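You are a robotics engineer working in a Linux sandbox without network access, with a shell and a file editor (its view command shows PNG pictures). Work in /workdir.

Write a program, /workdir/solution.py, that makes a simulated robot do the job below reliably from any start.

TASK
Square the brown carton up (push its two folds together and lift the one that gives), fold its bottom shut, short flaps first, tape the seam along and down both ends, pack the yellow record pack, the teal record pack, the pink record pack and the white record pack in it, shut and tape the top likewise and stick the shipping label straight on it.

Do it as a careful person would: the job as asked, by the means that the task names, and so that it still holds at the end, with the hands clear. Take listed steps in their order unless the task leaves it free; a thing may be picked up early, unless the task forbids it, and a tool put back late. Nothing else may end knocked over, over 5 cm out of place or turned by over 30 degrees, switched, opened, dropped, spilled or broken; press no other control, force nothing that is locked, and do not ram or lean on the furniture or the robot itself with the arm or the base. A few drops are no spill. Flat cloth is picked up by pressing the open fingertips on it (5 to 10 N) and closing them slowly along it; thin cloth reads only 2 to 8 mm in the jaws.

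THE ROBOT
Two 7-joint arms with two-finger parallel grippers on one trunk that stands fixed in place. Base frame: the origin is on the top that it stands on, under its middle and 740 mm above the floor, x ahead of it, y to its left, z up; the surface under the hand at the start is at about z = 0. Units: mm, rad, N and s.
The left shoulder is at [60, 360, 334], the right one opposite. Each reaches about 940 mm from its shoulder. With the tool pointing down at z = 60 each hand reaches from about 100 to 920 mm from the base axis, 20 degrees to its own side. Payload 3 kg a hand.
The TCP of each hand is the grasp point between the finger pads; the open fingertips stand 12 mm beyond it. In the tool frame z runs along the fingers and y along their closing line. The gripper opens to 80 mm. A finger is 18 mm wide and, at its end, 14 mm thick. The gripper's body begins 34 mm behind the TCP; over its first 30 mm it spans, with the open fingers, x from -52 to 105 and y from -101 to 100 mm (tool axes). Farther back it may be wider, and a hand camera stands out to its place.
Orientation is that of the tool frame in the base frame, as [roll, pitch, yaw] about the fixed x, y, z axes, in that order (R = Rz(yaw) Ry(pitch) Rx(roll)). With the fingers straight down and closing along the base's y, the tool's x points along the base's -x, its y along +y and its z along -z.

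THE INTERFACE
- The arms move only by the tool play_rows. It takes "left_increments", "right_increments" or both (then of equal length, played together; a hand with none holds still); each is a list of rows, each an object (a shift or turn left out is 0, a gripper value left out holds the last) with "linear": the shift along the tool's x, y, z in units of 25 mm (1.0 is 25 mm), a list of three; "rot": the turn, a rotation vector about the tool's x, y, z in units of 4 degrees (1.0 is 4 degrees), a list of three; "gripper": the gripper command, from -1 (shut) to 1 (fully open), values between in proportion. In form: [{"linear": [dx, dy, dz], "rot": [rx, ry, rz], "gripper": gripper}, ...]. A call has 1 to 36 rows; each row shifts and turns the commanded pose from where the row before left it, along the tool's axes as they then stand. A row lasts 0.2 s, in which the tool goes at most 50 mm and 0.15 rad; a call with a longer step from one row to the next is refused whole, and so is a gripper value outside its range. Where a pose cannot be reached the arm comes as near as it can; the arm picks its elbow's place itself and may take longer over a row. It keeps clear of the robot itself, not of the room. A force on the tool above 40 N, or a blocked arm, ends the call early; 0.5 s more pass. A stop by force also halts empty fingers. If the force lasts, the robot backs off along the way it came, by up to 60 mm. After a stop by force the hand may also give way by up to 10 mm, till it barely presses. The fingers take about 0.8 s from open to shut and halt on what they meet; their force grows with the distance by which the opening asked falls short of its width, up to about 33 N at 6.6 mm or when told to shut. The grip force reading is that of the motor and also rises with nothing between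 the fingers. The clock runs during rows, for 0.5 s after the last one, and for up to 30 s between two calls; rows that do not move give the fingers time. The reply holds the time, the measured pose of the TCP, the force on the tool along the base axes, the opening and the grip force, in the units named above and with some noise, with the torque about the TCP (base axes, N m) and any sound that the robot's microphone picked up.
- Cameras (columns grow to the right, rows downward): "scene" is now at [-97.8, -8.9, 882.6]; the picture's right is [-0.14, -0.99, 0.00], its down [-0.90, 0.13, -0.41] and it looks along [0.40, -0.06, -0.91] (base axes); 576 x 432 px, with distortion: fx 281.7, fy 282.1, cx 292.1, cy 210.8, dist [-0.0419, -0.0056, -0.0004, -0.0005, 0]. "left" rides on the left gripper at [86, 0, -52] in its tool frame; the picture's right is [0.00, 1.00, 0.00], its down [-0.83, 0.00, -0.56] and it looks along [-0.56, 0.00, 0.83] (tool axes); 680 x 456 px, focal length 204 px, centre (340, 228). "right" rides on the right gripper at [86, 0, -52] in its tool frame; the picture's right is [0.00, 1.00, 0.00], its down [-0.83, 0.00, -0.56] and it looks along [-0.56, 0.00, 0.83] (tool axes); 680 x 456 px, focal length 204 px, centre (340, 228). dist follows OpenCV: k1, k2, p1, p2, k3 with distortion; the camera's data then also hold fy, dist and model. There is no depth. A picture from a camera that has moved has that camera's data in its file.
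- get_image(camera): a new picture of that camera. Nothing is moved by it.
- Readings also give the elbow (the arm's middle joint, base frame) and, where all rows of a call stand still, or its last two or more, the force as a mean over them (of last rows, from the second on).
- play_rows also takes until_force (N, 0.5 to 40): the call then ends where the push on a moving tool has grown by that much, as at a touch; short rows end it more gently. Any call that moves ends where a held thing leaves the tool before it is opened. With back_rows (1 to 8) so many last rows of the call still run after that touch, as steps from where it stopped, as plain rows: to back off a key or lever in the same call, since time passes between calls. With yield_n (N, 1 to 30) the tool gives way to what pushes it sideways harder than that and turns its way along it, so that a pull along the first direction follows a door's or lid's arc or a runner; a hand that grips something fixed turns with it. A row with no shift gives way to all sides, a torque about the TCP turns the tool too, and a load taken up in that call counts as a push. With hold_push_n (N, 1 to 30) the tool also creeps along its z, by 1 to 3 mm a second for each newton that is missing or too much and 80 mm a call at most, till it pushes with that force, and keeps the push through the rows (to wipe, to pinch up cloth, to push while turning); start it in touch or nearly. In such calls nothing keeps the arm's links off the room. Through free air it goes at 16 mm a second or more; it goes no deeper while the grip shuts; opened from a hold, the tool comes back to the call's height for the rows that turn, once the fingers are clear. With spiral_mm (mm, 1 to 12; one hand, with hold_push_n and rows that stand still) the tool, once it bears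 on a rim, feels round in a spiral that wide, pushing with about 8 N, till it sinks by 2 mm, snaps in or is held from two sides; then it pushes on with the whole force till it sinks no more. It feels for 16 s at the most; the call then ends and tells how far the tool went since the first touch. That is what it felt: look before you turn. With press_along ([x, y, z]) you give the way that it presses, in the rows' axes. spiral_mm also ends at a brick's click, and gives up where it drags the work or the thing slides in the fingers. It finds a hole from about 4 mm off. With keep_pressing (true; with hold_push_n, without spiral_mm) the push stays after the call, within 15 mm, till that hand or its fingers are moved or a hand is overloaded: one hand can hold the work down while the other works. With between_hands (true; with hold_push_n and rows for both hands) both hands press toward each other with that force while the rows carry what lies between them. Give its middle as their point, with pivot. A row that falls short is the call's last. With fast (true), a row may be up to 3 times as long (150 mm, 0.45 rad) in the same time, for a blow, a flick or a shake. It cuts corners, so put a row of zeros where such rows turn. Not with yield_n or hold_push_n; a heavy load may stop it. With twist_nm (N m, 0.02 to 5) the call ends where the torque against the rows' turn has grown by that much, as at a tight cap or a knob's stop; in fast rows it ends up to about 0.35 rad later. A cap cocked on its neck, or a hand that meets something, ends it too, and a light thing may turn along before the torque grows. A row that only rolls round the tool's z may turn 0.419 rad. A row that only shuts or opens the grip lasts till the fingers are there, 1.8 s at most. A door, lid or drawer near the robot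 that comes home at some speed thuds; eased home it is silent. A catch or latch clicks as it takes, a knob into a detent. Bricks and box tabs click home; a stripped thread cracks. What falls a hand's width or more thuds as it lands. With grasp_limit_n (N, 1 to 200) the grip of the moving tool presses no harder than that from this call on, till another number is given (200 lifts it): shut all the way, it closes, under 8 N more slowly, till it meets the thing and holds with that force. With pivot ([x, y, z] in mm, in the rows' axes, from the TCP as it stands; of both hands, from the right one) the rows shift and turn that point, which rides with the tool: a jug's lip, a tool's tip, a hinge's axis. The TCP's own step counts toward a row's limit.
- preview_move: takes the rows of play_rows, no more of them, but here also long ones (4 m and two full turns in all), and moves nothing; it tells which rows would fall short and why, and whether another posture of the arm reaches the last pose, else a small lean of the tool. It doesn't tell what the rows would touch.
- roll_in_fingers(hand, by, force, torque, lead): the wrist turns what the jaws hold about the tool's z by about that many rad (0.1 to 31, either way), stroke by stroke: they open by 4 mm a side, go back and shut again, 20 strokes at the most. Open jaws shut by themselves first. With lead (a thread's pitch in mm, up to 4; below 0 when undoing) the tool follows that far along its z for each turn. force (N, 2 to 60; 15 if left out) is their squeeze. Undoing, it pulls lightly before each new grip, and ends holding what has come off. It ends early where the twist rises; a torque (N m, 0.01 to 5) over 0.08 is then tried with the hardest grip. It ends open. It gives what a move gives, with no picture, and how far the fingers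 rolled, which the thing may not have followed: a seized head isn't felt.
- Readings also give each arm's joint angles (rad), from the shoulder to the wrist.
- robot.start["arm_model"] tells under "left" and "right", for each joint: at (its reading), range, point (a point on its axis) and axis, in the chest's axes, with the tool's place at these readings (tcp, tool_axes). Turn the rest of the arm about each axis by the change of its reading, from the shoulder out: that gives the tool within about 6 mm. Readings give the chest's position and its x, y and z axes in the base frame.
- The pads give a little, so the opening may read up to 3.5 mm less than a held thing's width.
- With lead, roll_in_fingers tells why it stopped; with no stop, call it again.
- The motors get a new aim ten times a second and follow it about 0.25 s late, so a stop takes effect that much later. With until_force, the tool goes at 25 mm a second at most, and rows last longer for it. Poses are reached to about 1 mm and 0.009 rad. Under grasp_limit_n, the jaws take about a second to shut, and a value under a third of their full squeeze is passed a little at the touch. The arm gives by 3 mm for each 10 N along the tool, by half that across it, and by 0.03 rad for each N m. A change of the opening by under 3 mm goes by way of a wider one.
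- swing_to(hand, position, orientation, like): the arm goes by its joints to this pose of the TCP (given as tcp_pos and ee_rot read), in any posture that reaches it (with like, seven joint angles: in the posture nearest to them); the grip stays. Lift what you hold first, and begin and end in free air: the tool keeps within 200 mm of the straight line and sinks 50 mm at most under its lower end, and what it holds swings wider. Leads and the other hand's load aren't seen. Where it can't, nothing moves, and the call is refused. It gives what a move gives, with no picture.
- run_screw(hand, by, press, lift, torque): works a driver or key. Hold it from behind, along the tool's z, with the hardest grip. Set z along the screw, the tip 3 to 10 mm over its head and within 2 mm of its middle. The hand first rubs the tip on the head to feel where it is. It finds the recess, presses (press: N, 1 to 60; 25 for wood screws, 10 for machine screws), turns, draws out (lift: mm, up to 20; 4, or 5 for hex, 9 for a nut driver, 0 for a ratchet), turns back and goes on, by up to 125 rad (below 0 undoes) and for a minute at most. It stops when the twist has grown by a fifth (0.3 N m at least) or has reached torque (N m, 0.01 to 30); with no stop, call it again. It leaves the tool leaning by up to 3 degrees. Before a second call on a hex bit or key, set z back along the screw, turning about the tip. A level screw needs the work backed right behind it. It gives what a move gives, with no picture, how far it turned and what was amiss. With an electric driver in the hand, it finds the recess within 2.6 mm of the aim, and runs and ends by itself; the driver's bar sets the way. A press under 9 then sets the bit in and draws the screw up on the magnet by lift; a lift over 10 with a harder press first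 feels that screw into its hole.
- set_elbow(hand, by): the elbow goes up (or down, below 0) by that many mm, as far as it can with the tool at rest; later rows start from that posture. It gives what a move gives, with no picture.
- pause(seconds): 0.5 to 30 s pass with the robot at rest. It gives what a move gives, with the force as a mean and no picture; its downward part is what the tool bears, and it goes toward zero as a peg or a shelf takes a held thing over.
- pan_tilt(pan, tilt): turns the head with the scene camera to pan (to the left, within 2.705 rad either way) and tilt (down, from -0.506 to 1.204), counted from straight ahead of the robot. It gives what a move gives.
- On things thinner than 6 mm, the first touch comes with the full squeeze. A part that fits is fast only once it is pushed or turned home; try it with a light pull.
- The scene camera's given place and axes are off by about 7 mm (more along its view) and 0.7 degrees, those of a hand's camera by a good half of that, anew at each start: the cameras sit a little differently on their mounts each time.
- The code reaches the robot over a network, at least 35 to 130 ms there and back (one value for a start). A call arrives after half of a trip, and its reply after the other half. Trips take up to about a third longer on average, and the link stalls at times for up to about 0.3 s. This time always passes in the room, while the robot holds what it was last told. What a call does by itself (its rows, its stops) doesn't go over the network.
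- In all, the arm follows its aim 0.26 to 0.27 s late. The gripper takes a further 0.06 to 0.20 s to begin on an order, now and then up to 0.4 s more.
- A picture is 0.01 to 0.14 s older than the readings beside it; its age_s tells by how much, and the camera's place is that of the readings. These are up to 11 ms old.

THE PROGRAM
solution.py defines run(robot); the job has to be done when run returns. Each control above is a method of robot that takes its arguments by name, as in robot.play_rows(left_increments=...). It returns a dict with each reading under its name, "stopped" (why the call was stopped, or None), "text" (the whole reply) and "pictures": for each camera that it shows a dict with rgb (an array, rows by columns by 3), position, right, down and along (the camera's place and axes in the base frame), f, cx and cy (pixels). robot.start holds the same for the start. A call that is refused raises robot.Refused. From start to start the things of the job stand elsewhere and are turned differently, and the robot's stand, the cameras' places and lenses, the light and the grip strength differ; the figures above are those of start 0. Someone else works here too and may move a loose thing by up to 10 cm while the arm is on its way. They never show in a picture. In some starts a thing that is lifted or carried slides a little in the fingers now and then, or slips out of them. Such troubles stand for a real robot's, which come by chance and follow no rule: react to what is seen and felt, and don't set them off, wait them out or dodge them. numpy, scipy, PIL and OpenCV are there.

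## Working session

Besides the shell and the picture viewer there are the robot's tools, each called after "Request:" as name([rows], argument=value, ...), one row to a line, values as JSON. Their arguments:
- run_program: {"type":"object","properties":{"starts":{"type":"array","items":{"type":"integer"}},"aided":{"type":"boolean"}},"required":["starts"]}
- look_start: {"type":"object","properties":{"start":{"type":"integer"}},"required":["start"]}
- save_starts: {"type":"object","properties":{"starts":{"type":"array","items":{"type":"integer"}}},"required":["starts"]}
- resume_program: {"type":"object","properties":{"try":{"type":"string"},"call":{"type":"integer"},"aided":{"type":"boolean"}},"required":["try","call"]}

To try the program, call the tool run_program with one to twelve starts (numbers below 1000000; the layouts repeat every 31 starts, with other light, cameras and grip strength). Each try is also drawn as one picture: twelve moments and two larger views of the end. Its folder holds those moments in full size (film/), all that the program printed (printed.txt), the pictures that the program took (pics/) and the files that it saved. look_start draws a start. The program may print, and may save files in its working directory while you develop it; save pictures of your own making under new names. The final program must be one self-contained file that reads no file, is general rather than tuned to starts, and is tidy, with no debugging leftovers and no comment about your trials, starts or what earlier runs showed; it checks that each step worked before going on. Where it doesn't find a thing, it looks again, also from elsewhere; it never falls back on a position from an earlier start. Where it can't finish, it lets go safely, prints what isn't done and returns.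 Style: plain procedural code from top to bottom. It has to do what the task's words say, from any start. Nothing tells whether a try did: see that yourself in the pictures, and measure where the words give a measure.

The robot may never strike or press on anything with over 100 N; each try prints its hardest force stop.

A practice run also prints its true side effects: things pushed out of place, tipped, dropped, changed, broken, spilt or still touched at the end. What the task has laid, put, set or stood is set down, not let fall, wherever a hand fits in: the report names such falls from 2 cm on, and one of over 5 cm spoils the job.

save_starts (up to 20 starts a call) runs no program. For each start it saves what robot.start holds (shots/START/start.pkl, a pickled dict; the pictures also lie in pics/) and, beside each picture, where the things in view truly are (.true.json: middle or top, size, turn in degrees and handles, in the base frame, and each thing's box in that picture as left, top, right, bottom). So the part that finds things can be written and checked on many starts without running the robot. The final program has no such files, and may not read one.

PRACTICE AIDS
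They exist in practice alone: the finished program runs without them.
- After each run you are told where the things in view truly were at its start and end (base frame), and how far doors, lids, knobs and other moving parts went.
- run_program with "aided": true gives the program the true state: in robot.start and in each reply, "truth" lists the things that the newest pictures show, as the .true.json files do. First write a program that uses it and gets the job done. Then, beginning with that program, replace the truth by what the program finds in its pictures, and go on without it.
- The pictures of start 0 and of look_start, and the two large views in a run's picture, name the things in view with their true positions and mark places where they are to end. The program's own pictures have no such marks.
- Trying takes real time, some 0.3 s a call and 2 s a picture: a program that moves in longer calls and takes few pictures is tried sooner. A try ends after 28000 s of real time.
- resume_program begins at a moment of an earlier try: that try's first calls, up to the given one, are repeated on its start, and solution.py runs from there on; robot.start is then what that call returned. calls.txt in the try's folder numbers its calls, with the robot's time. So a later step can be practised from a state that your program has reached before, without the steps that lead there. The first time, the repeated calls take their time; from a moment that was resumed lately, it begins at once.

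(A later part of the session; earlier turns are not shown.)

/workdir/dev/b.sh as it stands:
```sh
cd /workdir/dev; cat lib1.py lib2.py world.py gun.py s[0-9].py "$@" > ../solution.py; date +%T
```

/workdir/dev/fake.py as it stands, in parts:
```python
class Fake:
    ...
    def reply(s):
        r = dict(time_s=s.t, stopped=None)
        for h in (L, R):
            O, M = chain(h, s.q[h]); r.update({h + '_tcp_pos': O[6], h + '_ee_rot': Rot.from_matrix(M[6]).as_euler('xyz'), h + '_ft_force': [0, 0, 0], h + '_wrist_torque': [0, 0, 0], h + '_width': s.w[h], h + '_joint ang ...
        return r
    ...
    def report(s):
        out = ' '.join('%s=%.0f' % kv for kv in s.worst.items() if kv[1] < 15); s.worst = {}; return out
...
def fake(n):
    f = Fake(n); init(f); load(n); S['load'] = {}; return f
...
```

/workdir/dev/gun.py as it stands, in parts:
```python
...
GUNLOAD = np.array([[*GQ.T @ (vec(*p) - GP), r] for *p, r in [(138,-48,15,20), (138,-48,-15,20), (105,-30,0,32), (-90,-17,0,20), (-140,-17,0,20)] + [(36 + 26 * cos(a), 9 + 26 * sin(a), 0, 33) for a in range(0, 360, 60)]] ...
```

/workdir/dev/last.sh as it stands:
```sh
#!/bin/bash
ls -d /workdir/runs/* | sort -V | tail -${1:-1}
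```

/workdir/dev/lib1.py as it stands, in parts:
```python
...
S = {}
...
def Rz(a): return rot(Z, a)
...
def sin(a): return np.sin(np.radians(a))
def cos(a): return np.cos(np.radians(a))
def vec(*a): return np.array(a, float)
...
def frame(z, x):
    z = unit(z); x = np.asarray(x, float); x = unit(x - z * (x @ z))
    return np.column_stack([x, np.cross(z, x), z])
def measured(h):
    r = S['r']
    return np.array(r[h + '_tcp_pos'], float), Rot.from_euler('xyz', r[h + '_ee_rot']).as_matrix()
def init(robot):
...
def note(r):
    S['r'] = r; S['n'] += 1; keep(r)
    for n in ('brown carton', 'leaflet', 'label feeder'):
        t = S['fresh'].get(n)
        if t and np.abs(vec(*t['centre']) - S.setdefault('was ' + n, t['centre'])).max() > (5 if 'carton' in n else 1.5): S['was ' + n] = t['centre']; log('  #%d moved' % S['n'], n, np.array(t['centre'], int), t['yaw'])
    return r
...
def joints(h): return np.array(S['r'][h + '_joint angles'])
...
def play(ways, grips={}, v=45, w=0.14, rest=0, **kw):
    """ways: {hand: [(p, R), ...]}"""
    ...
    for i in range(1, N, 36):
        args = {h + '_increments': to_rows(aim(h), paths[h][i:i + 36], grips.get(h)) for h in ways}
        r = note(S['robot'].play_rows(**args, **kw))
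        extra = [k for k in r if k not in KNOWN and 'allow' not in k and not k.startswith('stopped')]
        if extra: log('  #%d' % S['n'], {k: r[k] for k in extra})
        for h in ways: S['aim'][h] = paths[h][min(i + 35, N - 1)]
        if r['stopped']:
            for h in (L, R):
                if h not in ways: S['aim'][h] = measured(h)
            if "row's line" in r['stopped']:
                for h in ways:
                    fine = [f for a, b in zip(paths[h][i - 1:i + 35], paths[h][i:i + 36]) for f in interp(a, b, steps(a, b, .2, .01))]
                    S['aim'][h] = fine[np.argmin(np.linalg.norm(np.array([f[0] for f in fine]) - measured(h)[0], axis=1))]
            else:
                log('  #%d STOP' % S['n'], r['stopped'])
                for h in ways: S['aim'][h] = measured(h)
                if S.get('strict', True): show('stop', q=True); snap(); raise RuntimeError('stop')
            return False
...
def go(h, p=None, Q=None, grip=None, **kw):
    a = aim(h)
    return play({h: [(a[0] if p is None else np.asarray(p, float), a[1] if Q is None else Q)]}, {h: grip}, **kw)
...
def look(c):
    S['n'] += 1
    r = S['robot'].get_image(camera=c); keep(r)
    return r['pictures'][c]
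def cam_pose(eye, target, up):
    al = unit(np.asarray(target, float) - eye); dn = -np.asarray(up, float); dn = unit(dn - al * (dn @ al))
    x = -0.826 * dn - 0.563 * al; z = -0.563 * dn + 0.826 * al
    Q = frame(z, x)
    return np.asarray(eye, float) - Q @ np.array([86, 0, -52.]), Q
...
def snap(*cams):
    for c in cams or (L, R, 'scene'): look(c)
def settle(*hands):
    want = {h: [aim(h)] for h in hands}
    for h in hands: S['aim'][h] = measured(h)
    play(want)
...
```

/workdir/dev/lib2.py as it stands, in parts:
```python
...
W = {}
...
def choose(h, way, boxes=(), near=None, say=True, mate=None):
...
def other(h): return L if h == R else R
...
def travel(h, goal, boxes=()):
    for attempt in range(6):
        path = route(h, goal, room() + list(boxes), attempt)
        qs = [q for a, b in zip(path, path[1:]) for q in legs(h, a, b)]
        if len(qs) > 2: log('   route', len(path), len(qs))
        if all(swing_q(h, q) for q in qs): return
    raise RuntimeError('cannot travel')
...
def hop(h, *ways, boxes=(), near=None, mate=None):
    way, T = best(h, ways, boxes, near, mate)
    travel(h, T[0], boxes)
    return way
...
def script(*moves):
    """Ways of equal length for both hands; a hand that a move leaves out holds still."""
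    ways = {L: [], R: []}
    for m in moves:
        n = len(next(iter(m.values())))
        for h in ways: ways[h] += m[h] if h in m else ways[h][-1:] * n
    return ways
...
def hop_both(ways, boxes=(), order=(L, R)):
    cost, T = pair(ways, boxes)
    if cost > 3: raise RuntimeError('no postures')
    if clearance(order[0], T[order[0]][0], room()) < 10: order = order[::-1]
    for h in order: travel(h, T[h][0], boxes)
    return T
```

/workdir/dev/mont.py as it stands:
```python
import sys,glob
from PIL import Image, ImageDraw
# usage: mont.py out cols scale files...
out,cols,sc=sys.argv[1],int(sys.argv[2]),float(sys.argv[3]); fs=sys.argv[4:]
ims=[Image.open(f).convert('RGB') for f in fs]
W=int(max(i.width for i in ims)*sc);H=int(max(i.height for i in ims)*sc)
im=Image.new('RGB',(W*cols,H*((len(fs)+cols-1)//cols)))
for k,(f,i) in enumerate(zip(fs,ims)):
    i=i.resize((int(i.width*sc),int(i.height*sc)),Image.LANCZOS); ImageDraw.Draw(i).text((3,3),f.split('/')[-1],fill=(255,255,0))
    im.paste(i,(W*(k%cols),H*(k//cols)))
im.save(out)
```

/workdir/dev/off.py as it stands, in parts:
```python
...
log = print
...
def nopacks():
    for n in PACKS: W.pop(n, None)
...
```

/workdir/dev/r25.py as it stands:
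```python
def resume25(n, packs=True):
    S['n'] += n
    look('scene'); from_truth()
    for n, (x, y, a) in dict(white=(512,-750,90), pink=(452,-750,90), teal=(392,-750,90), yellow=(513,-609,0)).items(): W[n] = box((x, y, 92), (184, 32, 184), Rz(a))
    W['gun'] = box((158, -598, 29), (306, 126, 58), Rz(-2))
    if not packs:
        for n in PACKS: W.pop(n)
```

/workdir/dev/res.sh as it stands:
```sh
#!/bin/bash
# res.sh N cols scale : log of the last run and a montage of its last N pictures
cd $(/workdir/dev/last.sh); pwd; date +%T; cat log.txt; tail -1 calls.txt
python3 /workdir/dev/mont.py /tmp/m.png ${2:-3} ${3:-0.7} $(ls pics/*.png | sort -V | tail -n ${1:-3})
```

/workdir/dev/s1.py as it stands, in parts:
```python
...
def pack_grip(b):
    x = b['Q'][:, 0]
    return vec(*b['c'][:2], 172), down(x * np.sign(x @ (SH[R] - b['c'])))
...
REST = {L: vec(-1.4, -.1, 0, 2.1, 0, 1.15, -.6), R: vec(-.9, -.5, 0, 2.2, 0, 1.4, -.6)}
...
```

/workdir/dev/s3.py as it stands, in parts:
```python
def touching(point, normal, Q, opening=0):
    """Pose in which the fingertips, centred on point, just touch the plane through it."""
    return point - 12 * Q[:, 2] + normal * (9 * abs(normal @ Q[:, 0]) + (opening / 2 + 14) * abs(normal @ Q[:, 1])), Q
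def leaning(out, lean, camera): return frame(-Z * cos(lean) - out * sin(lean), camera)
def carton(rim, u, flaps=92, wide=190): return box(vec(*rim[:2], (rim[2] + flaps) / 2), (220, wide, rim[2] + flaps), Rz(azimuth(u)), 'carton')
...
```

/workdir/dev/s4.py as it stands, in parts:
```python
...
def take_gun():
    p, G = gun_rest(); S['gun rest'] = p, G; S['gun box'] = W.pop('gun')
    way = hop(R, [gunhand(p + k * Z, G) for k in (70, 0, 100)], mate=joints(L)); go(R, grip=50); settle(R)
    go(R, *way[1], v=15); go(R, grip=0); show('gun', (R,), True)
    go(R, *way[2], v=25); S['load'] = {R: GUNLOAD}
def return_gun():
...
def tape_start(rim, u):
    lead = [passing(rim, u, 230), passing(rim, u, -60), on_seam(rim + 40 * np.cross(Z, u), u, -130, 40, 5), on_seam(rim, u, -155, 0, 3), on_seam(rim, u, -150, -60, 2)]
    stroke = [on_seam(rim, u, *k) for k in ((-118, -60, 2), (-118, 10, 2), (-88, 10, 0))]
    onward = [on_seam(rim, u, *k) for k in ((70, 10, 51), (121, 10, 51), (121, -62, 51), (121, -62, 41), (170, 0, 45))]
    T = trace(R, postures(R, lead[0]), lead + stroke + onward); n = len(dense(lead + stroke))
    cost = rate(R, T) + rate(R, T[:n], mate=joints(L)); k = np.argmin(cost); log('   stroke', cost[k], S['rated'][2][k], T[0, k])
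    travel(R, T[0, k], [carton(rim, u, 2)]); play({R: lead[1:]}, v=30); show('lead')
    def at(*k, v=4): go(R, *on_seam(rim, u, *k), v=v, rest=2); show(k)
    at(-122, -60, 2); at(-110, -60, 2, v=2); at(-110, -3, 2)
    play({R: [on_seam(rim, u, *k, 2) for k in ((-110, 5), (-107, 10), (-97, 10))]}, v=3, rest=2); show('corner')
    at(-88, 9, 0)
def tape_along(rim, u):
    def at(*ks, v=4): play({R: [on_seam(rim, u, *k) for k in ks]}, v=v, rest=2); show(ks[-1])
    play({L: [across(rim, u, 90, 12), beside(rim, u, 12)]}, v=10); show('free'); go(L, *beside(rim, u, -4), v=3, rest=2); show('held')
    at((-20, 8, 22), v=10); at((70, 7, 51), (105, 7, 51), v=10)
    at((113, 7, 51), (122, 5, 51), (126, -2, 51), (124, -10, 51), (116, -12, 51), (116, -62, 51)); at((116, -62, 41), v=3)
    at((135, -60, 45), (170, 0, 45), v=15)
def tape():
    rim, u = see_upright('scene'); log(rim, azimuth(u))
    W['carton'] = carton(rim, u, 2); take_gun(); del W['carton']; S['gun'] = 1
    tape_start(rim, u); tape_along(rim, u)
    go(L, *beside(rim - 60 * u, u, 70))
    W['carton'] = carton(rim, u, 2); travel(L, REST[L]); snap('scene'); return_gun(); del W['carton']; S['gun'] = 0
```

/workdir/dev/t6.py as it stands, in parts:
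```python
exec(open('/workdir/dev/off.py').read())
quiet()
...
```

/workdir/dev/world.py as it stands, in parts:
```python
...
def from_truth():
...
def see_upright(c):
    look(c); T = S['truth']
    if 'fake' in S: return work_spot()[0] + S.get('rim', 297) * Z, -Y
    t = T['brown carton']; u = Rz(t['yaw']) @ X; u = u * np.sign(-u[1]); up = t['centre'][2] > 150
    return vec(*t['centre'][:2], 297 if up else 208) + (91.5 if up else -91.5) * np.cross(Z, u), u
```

```bash
cd /workdir/dev; cat > s7.py <<'EOF'
def see_label(c):
    look(c); t = S['truth']['shipping label']
    return vec(*t['centre']), -Rz(t['yaw']) @ Y
def at_label(c, free, back=0, up=0, tilt=38):
    out = np.cross(free, Z)
    return c + 47 * free + (33 + back) * out + (up - 3) * Z, frame(-out * cos(tilt) - Z * sin(tilt), -free)
def on_label(c, free, along, across, up):
    out = np.cross(free, Z); side = Rz(S.get('az', 35)) @ -out
    return touching(c + along * free + across * out - 8 * side + up * Z, Z, leaning(side, 26, side))
def labelling(h, rim, free):
    c = rim - 47 * np.cross(free, Z) + 2 * Z; g = other(h)
    def dabs(spots): return [on_label(c, free, *spot, up) for spot in spots for up in (8, -3, -3, 8)]
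    return dict(
        ready={h: [at_label(c, free, -10, 110, 60)], g: [on_label(c, free, -70, -70, 60)]},
        lay={h: [at_label(c, free, *k, 60) for k in ((-34, 64), (-17, 48), (-9, 27))]},
        pin={g: [on_label(c, free, -45, -27, 25)] + dabs([(-45, -27), (-15, -27), (-25, -18)])[:-1]},
        loose={h: [at_label(c, free, -8, 32, 60)]},
        out={h: [at_label(c + 30 * free, free, 12, 32, 60), at_label(c + 50 * free, free, 25, 45, 60)]},
        away={h: [at_label(c + 170 * free, free, 40, 120, 60) if h == L else at_label(c + 50 * free, free, 100, 120, 60)]},
        wipe={g: [on_label(c, free, a * k, b, -3) for k, b in ((1, -27), (-1, -9), (1, 9), (-1, 27)) for a in (-46, 46)] + [on_label(c, free, -46, 27, 30)]})
def take_label():
    c, free = see_label('scene')
    way = [at_label(c, free, *k) for k in ((50, 110), (30, 10), (0, 0), (0, 20), (0, 100), (0, 200))]
    h = L if choose(L, way, mate=joints(R))[0] < .9 else R
    hop(h, way, mate=joints(other(h))); go(h, *way[1], grip=46); go(h, *way[2], v=10, rest=2); show('at', q=True)
    go(h, *way[3], grip=0, v=5, rest=2); show('shut')
    go(h, *way[4], v=10); look(h); go(h, *way[5])
    return h
def stick_label(h, rim, free):
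    moves = labelling(h, rim, free)
    hop_both(script(*moves.values()), [carton(rim, free, 2)])
    for name, move in moves.items():
        play(move, {other(h): 0} if name == 'ready' else {h: 14} if name == 'loose' else {}, v=25 if name in ('ready', 'away') else 10 if name == 'wipe' else 5, rest=2); show(name, list(move))
        if 'fake' not in S and name in ('lay', 'away', 'wipe'): snap(other(h), 'scene'); t = S['truth']['shipping label']; log('   ', t['centre'], t['yaw'], t['tilt'], t['foot_top_z'])
def label():
    rim, u = see_upright('scene'); W['carton'] = carton(rim, u, 2); travel(R, REST[R] - vec(.6, 0, 0, 0, 0, 0, 0))
    h = take_label(); del W['carton']; stick_label(h, rim, -u)
EOF
cat > t5.py <<'EOF'
exec(open('/workdir/dev/off.py').read())
def show(*a,**k):
    r=f.report()
    if r: print(a[0], r)
for s, az in ((25, 35), (1, 35), (1, 0), (23, 10)):
    f = fake(s); nopacks(); S['fake'] = 2; f.q = dict(REST); note(f.reply()); S['rim'] = 208; S['aim']={h:measured(h) for h in (L,R)}; S['az'] = az
    try: label()
    except RuntimeError as e: print(e)
EOF
OMP_NUM_THREADS=1 python3 t5.py
```

```text
   choose left cost 0.59 hand 15 feeder lim 0.30 env 22 own 347 in 277 0.8 0.8 0.5 1.8 -0.4 -0.2 -1.7 -> 0.8 0.8 0.6 1.6 -0.4 0.0 -1.7
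   choose left cost 0.59 hand 15 feeder lim 0.30 env 22 own 347 in 277 0.8 0.8 0.5 1.8 -0.4 -0.2 -1.7 -> 0.8 0.8 0.6 1.6 -0.4 0.0 -1.7
   route 4 3
   pair cost 0.38 (0.10 0.12) gap 18 [-0.2 -0.5  0.8  2.4  0.6  1.6  1.9] [ 1.9 -0.8 -0.7  2.9 -1.1  0.9  1.4]
   route 3 3
   choose left cost 68.07 hand 13 table lim -0.08 env -41 own 362 in 317 -1.6 -1.4 1.9 0.9 2.2 1.3 -3.1 -> -1.8 -1.7 1.0 0.6 2.9 1.4 -2.7
   choose right cost 0.10 hand 15 feeder lim 0.30 env 148 own 150 in 6 0.0 -0.1 0.1 2.7 -0.8 1.3 -2.0 -> -0.0 -0.4 0.0 2.7 -0.8 1.4 -2.3
   pair cost 0.69 (0.46 0.07) gap 18 [ 0.4 -0.5  1.   2.5 -0.   1.1  1.9] [-0.4  1.   1.7  2.  -0.5  1.4 -0. ]
ready l:post=13
lay l:post=13
wipe liml=14
   choose left cost 68.07 hand 13 table lim -0.08 env -41 own 362 in 317 -1.6 -1.4 1.9 0.9 2.2 1.3 -3.1 -> -1.8 -1.7 1.0 0.6 2.9 1.4 -2.7
   choose right cost 0.10 hand 15 feeder lim 0.30 env 148 own 150 in 6 0.0 -0.1 0.1 2.7 -0.8 1.3 -2.0 -> -0.0 -0.4 0.0 2.7 -0.8 1.4 -2.3
   pair cost 2.31 (0.33 0.08) gap -6 [ 2.1 -0.5 -0.7  2.6 -0.9  1.1  2. ] [-0.3  1.3  1.8  2.  -0.7  1.6  0.1]
   route 4 3
ready liml=10 l:post=13
lay liml=10 l:post=13
pin arms=-5 liml=7
loose arms=-1 liml=9
out arms=2 liml=9
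away liml=9
wipe arms=1 liml=7
   choose left cost 72005477634.46 hand -40 post lim -1.00 env -50 own 162 in 321 1.2 1.1 0.0 1.1 -0.5 0.1 -1.1 -> 1.4 1.3 -0.3 0.6 0.3 0.4 -1.6
   choose right cost 0.78 hand 15 feeder lim 0.15 env 23 own 23 in 268 -1.4 -1.0 1.3 2.9 -2.4 -0.2 -1.0 -> -1.4 -0.9 1.0 2.8 -2.7 -0.3 -1.1
at limr=15
   pair cost 0.94 (0.30 0.08) gap 6 [ 1.7 -0.4 -0.3  2.6 -0.7  1.   2. ] [-0.3  1.3  1.8  2.  -0.7  1.6  0.1]
   route 3 3
   route 5 4
ready liml=10
lay liml=10
pin arms=6 liml=7
loose arms=8 liml=9
out arms=12 liml=9
away liml=9
wipe arms=10 liml=7
```

```bash
cd /workdir/dev; python3 mont.py /tmp/m.png 4 0.8 $(for s in 1 2 3 4 7 9 12 13 16 20 23 28; do echo ../shots/$s/pics/000_scene.png; done)
```

```text
(no output)
```

View /tmp/m.png

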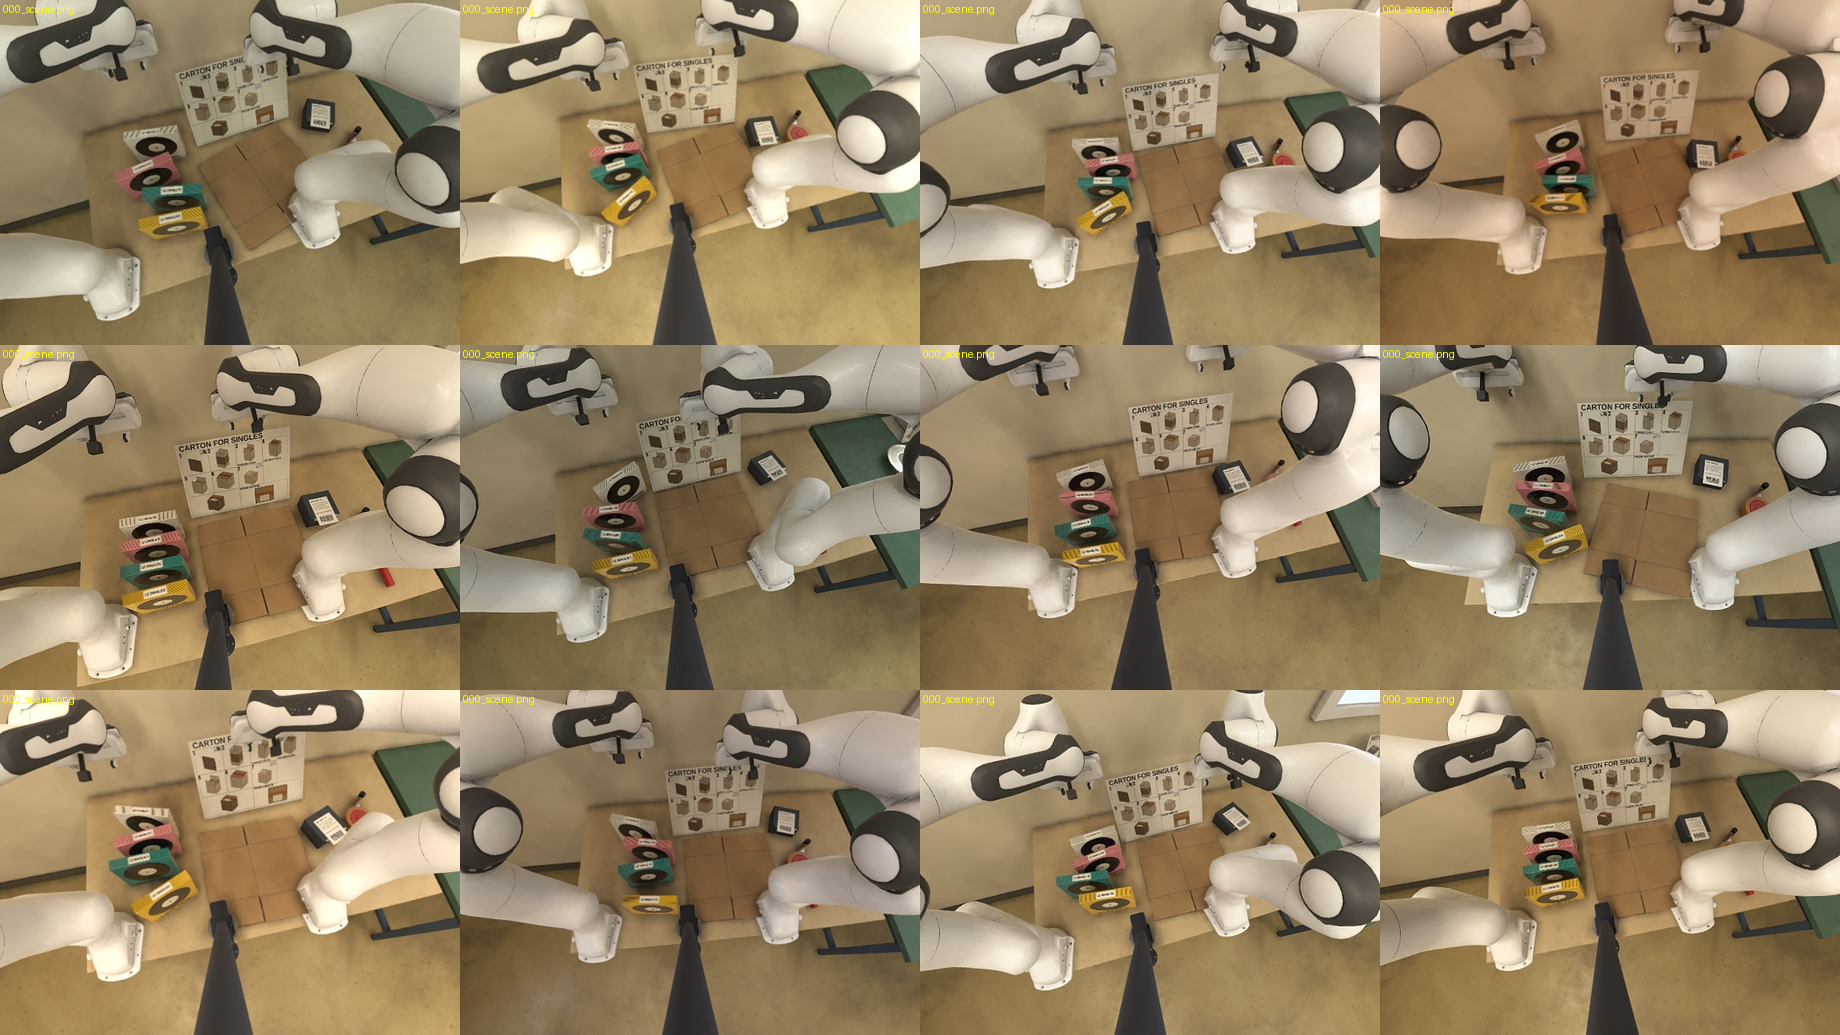

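```bash
cd /workdir/dev; python3 - <<'EOF'
s=open('lib1.py').read()
s=s.replace("""    return r['pictures'][c]
""","""    pic = r['pictures'][c]
    if pic: pickle.dump(dict(cam=c, tag=S.get('tag'), pic=dict(pic, rgb=cv2.imencode('.png', pic['rgb'])[1]), truth=S['fresh'], known=S['truth'], r={k: v for k, v in S['r'].items() if k not in ('pictures', 'truth')}), open('rec_%03d.pkl' % S['n'], 'wb'))
    return pic
""")
s=s.replace("""    r = S['r']
    log('#%d %s t""","""    r = S['r']; S['tag'] = tag
    log('#%d %s t""")
s=s.replace("S['aim'][h] = measured(h)\ndef pause","S['aim'][h] = measured(h); snap(); raise RuntimeError('swing stop')\ndef pause")
open('lib1.py','w').write(s)
s=open('s4.py').read()
s=s.replace("go(R, grip=50); settle(R)\n    go(R, *way[1], v=15)","settle(R); look(R); go(R, grip=50)\n    go(R, *way[1], v=15)").replace("S['load'] = {R: GUNLOAD}","S['load'] = {R: GUNLOAD}; look(R)")
s=s.replace("show('lead')","show('lead'); snap()").replace("show('held')","show('held'); snap()")
open('s4.py','w').write(s)
EOF
cat > e1.py <<'EOF'
def main(robot):
    resume25(317, False); snap(L, R)
    tape()
    rim, u = see_upright('scene'); hop(R, [cam_pose(rim + vec(0, -60, 220), rim, -Y)], boxes=[carton(rim, u, 2)]); look(R)
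    label()
EOF
./b.sh r25.py e1.py
```

```text
16:22:31
```

Request:
resume_program(try="052_start25", call=317, aided=true)

```text
start 25: the program ran to its end; ended at 713 s after 33 calls; force stops 3, the hardest at 46 N; side effects: ds carton back top is still touched; ds gun is still touched; picture: runs/061_start25/film.png
truly, at the start (base frame, mm): yellow record pack middle [139.0, 155.0, 92.0], turned -88.0 degrees; brown carton inside top [117.0, -90.0, 94.0], turned -90.0 degrees; teal record pack middle [219.0, 159.0, 92.0], turned -91.0 degrees; pink record pack middle [299.0, 155.0, 92.0], turned -90.0 degrees; white record pack middle [379.0, 159.0, 92.0], turned -92.0 degrees; shipping label middle [324.0, -470.0, 75.0], turned -90.0 degrees; leaflet middle [540.0, -180.0, 133.0], turned -90.0 degrees; brown carton back top flap middle [363.0, -270.0, 12.0], turned to 0.0 degrees (shut 90.0, open 0.0); brown carton front top flap middle [363.0, -90.0, 2.0], turned to 0.0 degrees (shut 90.0, open 0.0); brown carton left top flap middle [359.0, -75.0, 9.0], turned to 0.0 degrees (shut 90.0, open 0.0); label feeder middle [350.0, -470.0, 38.0], turned -90.0 degrees; brown carton back wall middle [214.0, -270.0, 12.0], turned to 178.0 degrees (shut 90.0, open 0.0)
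truly, at the end (base frame, mm): white record pack middle [234.0, 50.0, 99.0], turned 53.0 degrees; shipping label middle [324.0, -470.0, 75.0], turned -90.0 degrees; brown carton back top flap middle [207.0, 66.0, 224.0], turned to 70.1 degrees (shut 90.0, open 0.0); brown carton left top flap middle [283.0, 85.0, 205.0], turned to 88.7 degrees (shut 90.0, open 0.0); red tape gun middle [332.0, 198.0, 359.0], turned -1.0 degrees; brown carton right top flap middle [208.0, -12.0, 205.0], turned to 88.7 degrees (shut 90.0, open 0.0); brown carton front top flap middle [298.0, -3.0, 245.0], turned to 35.2 degrees (shut 90.0, open 0.0); brown carton back wall middle [172.0, 92.0, 105.0], turned to 90.1 degrees (shut 90.0, open 0.0); brown carton right wall middle [181.0, -49.0, 105.0], turned to 89.9 degrees (shut 90.0, open 0.0); leaflet middle [543.0, -179.0, 133.0], turned -91.0 degrees
truly, parts that move: brown carton back top flap turns from 90 (shut) to 0 (open) degrees: 0 at the start, -68.5 to 70.3 on the way, 70.1 at the end; brown carton front top flap turns from 90 (shut) to 0 (open) degrees: 0 at the start, -68.7 to 90.3 on the way, 35.2 at the end; brown carton left top flap turns from 90 (shut) to 0 (open) degrees: 0 at the start, 0 to 92.2 on the way, 88.7 at the end; brown carton back wall turns from 90 (shut) to 0 (open) degrees: 178 at the start, 90 to 178 on the way, 90.1 at the end; brown carton right top flap turns from 90 (shut) to 0 (open) degrees: -0 at the start, -0 to 90.4 on the way, 88.7 at the end; brown carton left wall turns from 90 (shut) to 0 (open) degrees: 89.5 at the start, 89.5 to 89.9 on the way, 89.9 at the end; brown carton right wall turns from 90 (shut) to 0 (open) degrees: 89.5 at the start, 89.5 to 89.9 on the way, 89.9 at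 the end; brown carton back bottom flap turns from 90 (shut) to 0 (open) degrees: 90 at the start, 90 to 90 on the way, 90 at the end
```

```bash
cd /workdir/dev; ./res.sh 12 4 0.6
```

```text
/workdir/runs/061_start25
16:26:21
[318.7  58.4 208. ] -94.0
   choose right cost 0.34 hand 50 table lim 0.07 env 132 own 81 in -81 0.1 -0.8 -1.8 2.6 2.7 -0.4 -1.3 -> -0.0 -0.7 -1.7 2.6 2.8 -0.5 -1.4
#328 gun t=675 bT=55 bw=90 fT=36 rT=88 rw=90
    r [116 -614 36] e[0.4 -0.8 0.1] F[-0.1 0.3 2.5] w22 q 0.30 -0.85 -2.05 2.62 2.44 -0.28 -1.14
   stroke 0.42966529927083263 54.36663835086239 [-1.3  0.9  2.   2.1 -0.2  1.8 -2.1]
   route 4 6
   swing missed [-1.2, 0.0, 0.34, 2.39, 1.16, 1.3, -1.69] [0.2, -0.0, -0.2, 0.0, 0.0, 0.0, -0.01]
#337 lead t=695 fT=40 gun [335 255 293] y31 t87
    l [295 69 250] e[-0.1 -0.2 -0.5] F[-1.9 -0.4 5.7] w80 r [339 236 336] e[0.5 0.8 1.5] F[0.3 -0.7 -5.1] w22
#341 (-122, -60, 2) t=698 lT=88 lw=90 gun [333 227 292] y31 t87
    l [295 69 250] e[0. -0.2 -0.5] F[-2.4 -0.4 5.3] w80 r [337 208 335] e[0.8 0.8 0.9] F[-0.3 -0.2 -4.6] w22
#342 (-110, -60, 2) t=700 gun [332 218 293] y55 t88
    l [295 69 250] e[0. -0.2 -0.5] F[-2.2 -0.8 5.2] w80 r [336 197 335] e[0.5 2. 0.8] F[0. 5.7 -4.1] w22
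#343 (-110, -3, 2) t=704 gun [331 217 351] y55 t87
    l [295 69 250] e[0. -0.3 -0.5] F[-2.4 -0.9 5. ] w80 r [335 196 393] e[-0.4 1. 2. ] F[0.5 5.4 -3.6] w22
#344 corner t=707 gun [331 204 363] y49 t87
    l [295 69 250] e[-0.1 -0.3 -0.4] F[-2.2 -1.1 5.6] w80 r [335 184 406] e[0.2 1.4 1.6] F[0.1 4.5 -4.8] w22
#345 (-88, 9, 0) t=708 gun [332 203 363] y47 t87
    l [296 69 249] e[0.1 -0.1 -0.8] F[-1.9 -0.9 4.8] w80 r [335 183 405] e[0.7 3.4 3.2] F[1.4 8.9 -0.8] w22
#346 free t=711 bT=70 gun [332 198 360] y-1 t86
    l [238 63 240] e[2.9 -1.2 3.5] F[7. -3.8 13.7] w80 r [334 180 403] e[0.1 0.4 1.3] F[-0.4 0.4 -4.8] w22
  #347 STOP stopped in row 6 (left hand): the force on the tool passed its limit at 46 N (the readings are from after the stop); the commanded pose is now the measured one
#347 stop t=712 fT=36 gun [332 198 359] y-1 t86
    l [239 62 240] e[0. 0. 0.] F[2. -0.7 5.6] w80 q 0.53 -0.68 0.69 2.92 0.25 0.64 0.89 r [334 180 403] e[0. 0. 0.] F[0.1 -0.1 -4.2] w22 q 0.03 0.93 1.32 1.37 0.08 1.70 -1.75
ABORT stop
350 712.9 s get_image
```

View /tmp/m.png

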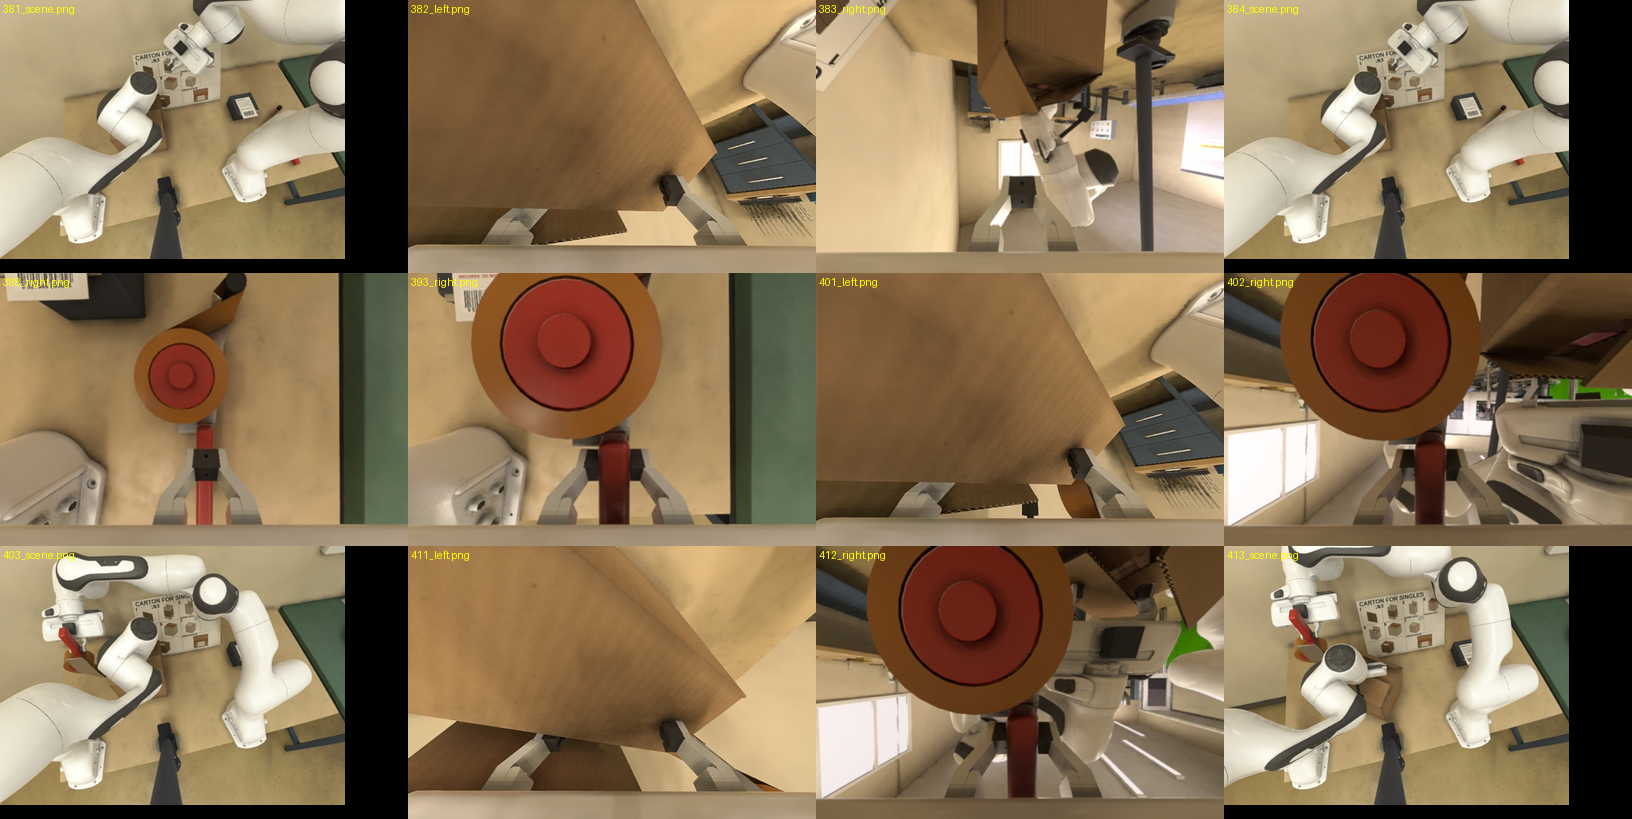

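```bash
cd /workdir/runs; grep -v choose 052_start25/log.txt | sed -n '12,60p' | cut -c1-190; sed -n '275,280p;308,320p' 052_start25/calls.txt | tr '\n' ';'; echo; sed -n '275,280p;308,320p' 061_start25/calls.txt | tr '\n' ';'
```

```text
{'name': 'yellow record pack', 'centre': [384.0, 57.0, 99.0], 'size': [184.0, 32.0, 184.0], 'yaw': -90.0, 'tilt': 0, 'foot_top_z': [7.0, 191.0]}
{'name': 'teal record pack', 'centre': [351.0, 57.0, 99.0], 'size': [184.0, 32.0, 184.0], 'yaw': 90.0, 'tilt': 0, 'foot_top_z': [7.0, 191.0]}
{'name': 'pink record pack', 'centre': [240.0, 58.0, 99.0], 'size': [184.0, 32.0, 184.0], 'yaw': -90.0, 'tilt': 0, 'foot_top_z': [7.0, 191.0]}
{'name': 'white record pack', 'centre': [294.0, 55.0, 99.0], 'size': [184.0, 32.0, 184.0], 'yaw': 90.0, 'tilt': 0, 'foot_top_z': [7.0, 191.0]}
   pair cost 0.32 (0.17 0.04) gap 22 [ 0.5 -0.7 -0.5  2.9  0.4  1.2 -0.6] [ 0.3 -0.5  0.1  2.8  0.9  1.2 -0.7]
#299 ready t=602 bB=90 fT=-69 lB=90
    l [305 189 271] e[-0.2 -0.5 -0.6] F[-1.4 0.1 -0.2] w0 r [305 -85 273] e[0. 0.5 0.8] F[0.3 0.7 0.3] w0
#300 short t=608 lT=92 rT=90
    l [306 115 222] e[0.9 1.2 0.5] F[-1. 3.6 4.9] w0 r [306 -11 223] e[0.6 -1. 1.6] F[-2. -3.7 4.3] w0
#301 leave t=610 lT=50 rT=50
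    l [304 188 316] e[-1. 0.3 -1. ] F[-0.3 0.1 0.8] w0 r [305 -85 316] e[0.2 -1.2 -0.9] F[-0.1 0.1 0.6] w0
  #303 moved brown carton [402  61 105] -89.0
#303 over t=615 fB=90 lT=52
    l [248 52 275] e[0.4 -0.1 0.2] F[0.3 -0.9 0.1] w80 r [477 -40 198] e[-0.1 -1.5 -0.9] F[2. -5.7 0.4] w0
#304 hold t=618 lT=90 rT=91
    l [248 52 219] e[0.2 -0.3 1.2] F[-1.1 0. 6.3] w80
#306 far t=629 fT=90
    r [344 -38 223] e[0.3 -0.7 1.9] F[0.1 -0.3 8. ] w0
#307 spring t=632 fT=35
    r [386 -39 284] e[0.7 -1.5 -0.2] F[0.5 0. 0.9] w0
#308 out t=635 fT=27 lT=86 rT=84
    l [111 72 339] e[0.8 0.2 -0.7] F[-0.7 0.2 0.3] w80 r [441 -27 193] e[0.7 0. -0.8] F[0.5 0. 0. ] w0
#310 behind t=639 
    l [111 76 228] e[0. -0.3 -1.6] F[-0.2 -0.4 0.3] w80 r [426 -19 193] e[2. -1. -0.9] F[-0.9 0.7 0.4] w0
  #311 moved brown carton [411  59 105] -91.0
#312 near t=651 bT=90 fT=23 lT=90 rT=90
    l [280 78 224] e[0.8 -1. 4.4] F[-1.9 0.7 12.7] w80
#313 turn t=655 bT=25 lT=84 rT=85
    l [253 59 323] e[1. -0.1 -1.2] F[-0.2 -0.8 0.3] w80 r [442 -18 254] e[2.8 -0.1 -0.4] F[0.8 0.2 -0.4] w0
#315 again t=660 fT=90 lT=90 rT=90
    r [352 -38 223] e[2. 0.2 2.7] F[-1. 1.5 13. ] w0
#316 both t=665 bT=90
    l [318 72 224] e[-0.7 -0.6 3.4] F[-2.3 2.5 13.4] w80
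#317 away t=667 
    r [380 -110 294] e[1.2 -0.6 0.2] F[-0.3 0.4 0.4] w0
[317.6  59.2 208. ] -92.0
#327 gun t=677 
    r [116 -613 35] e[-0.8 0.3 -0.8] F[0.7 -0.2 2.4] w22 q 0.30 -0.85 -2.03 2.63 2.36 -0.29 -1.04
   stroke 0.1244209726287902 64.16502493950043 [-1.2  1.   2.   2.  -0.2  1.8 -2.1]
   route 5 5
  swing STOP stopped (right hand): the held thing left the tool; the commanded pose is now the measured one
   swing missed [-0.83, -0.43, -0.48, 2.56, 1.37, 1.06, -1.67] [0.35, -0.16, -0.53, 0.06, 0.6, -0.75, 0.32]
   route 5 5
#336 lead t=700 
    l [318 72 226] e[-0.4 -0.9 5. ] F[-0.5 1. 5.2] w80 r [331 237 336] e[0.3 0.6 2.1] F[0.2 0.5 0.5] w0
#337 (-122, -60, 2) t=702 
    l [318 72 226] e[-0.4 -0.9 5. ] F[-1.3 0.6 5.7] w80 r [331 209 335] e[0.9 0.4 0.8] F[-0.1 -0.1 -0.1] w0
#338 (-110, -60, 2) t=704 
    l [318 72 226] e[-0.4 -0.9 5. ] F[-1.4 1.1 5.6] w80 r [329 197 334] e[-0.3 0.9 0.3] F[-0. 0.3 0. ] w0
275 558.9 s play_rows;276 559.0 s get_image;277 559.2 s get_image;278 559.3 s get_image;279 559.4 s get_image;280 562.7 s swing_to;308 635.2 s play_rows;309 635.3 s get_image;310 639.0 s play_rows;311 646.8 s play_rows;312 651.0 s play_rows;313 654.7 s play_rows;314 654.8 s get_image;315 659.9 s play_rows;316 664.7 s play_rows;317 666.8 s play_rows;318 666.9 s get_image;319 667.0 s get_image;320 667.1 s get_image;
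275 558.9 s play_rows;276 559.0 s get_image;277 559.2 s get_image;278 559.3 s get_image;279 559.4 s get_image;280 562.7 s swing_to;308 634.9 s play_rows;309 635.0 s get_image;310 638.6 s play_rows;311 645.9 s play_rows;312 650.1 s play_rows;313 653.8 s play_rows;314 653.9 s get_image;315 657.4 s play_rows;316 662.2 s play_rows;317 664.3 s play_rows;318 664.4 s get_image;319 664.5 s get_image;320 664.6 s get_image;
```

```bash
cd /workdir/dev
cat > e1.py <<'EOF'
def main(robot):
    from_truth(); S['tag'] = 'start'; snap(L, R)
    travel(L, REST[L]); S['tag'] = 'survey'
    hop(R, [cam_pose(vec(330, -640, 400), vec(230, -620, 0), -X)]); snap(); from_truth()
    S['tag'] = 'middle'; hop(R, [cam_pose(vec(330, -170, 420), vec(300, -170, 0), -X)]); snap(R)
    S['tag'] = 'pack'; p, Q = pack_grip(W['white']); hop(R, [(p + 90 * Z, Q)]); snap(R)
EOF
./b.sh e1.py
```

```text
16:27:36
```

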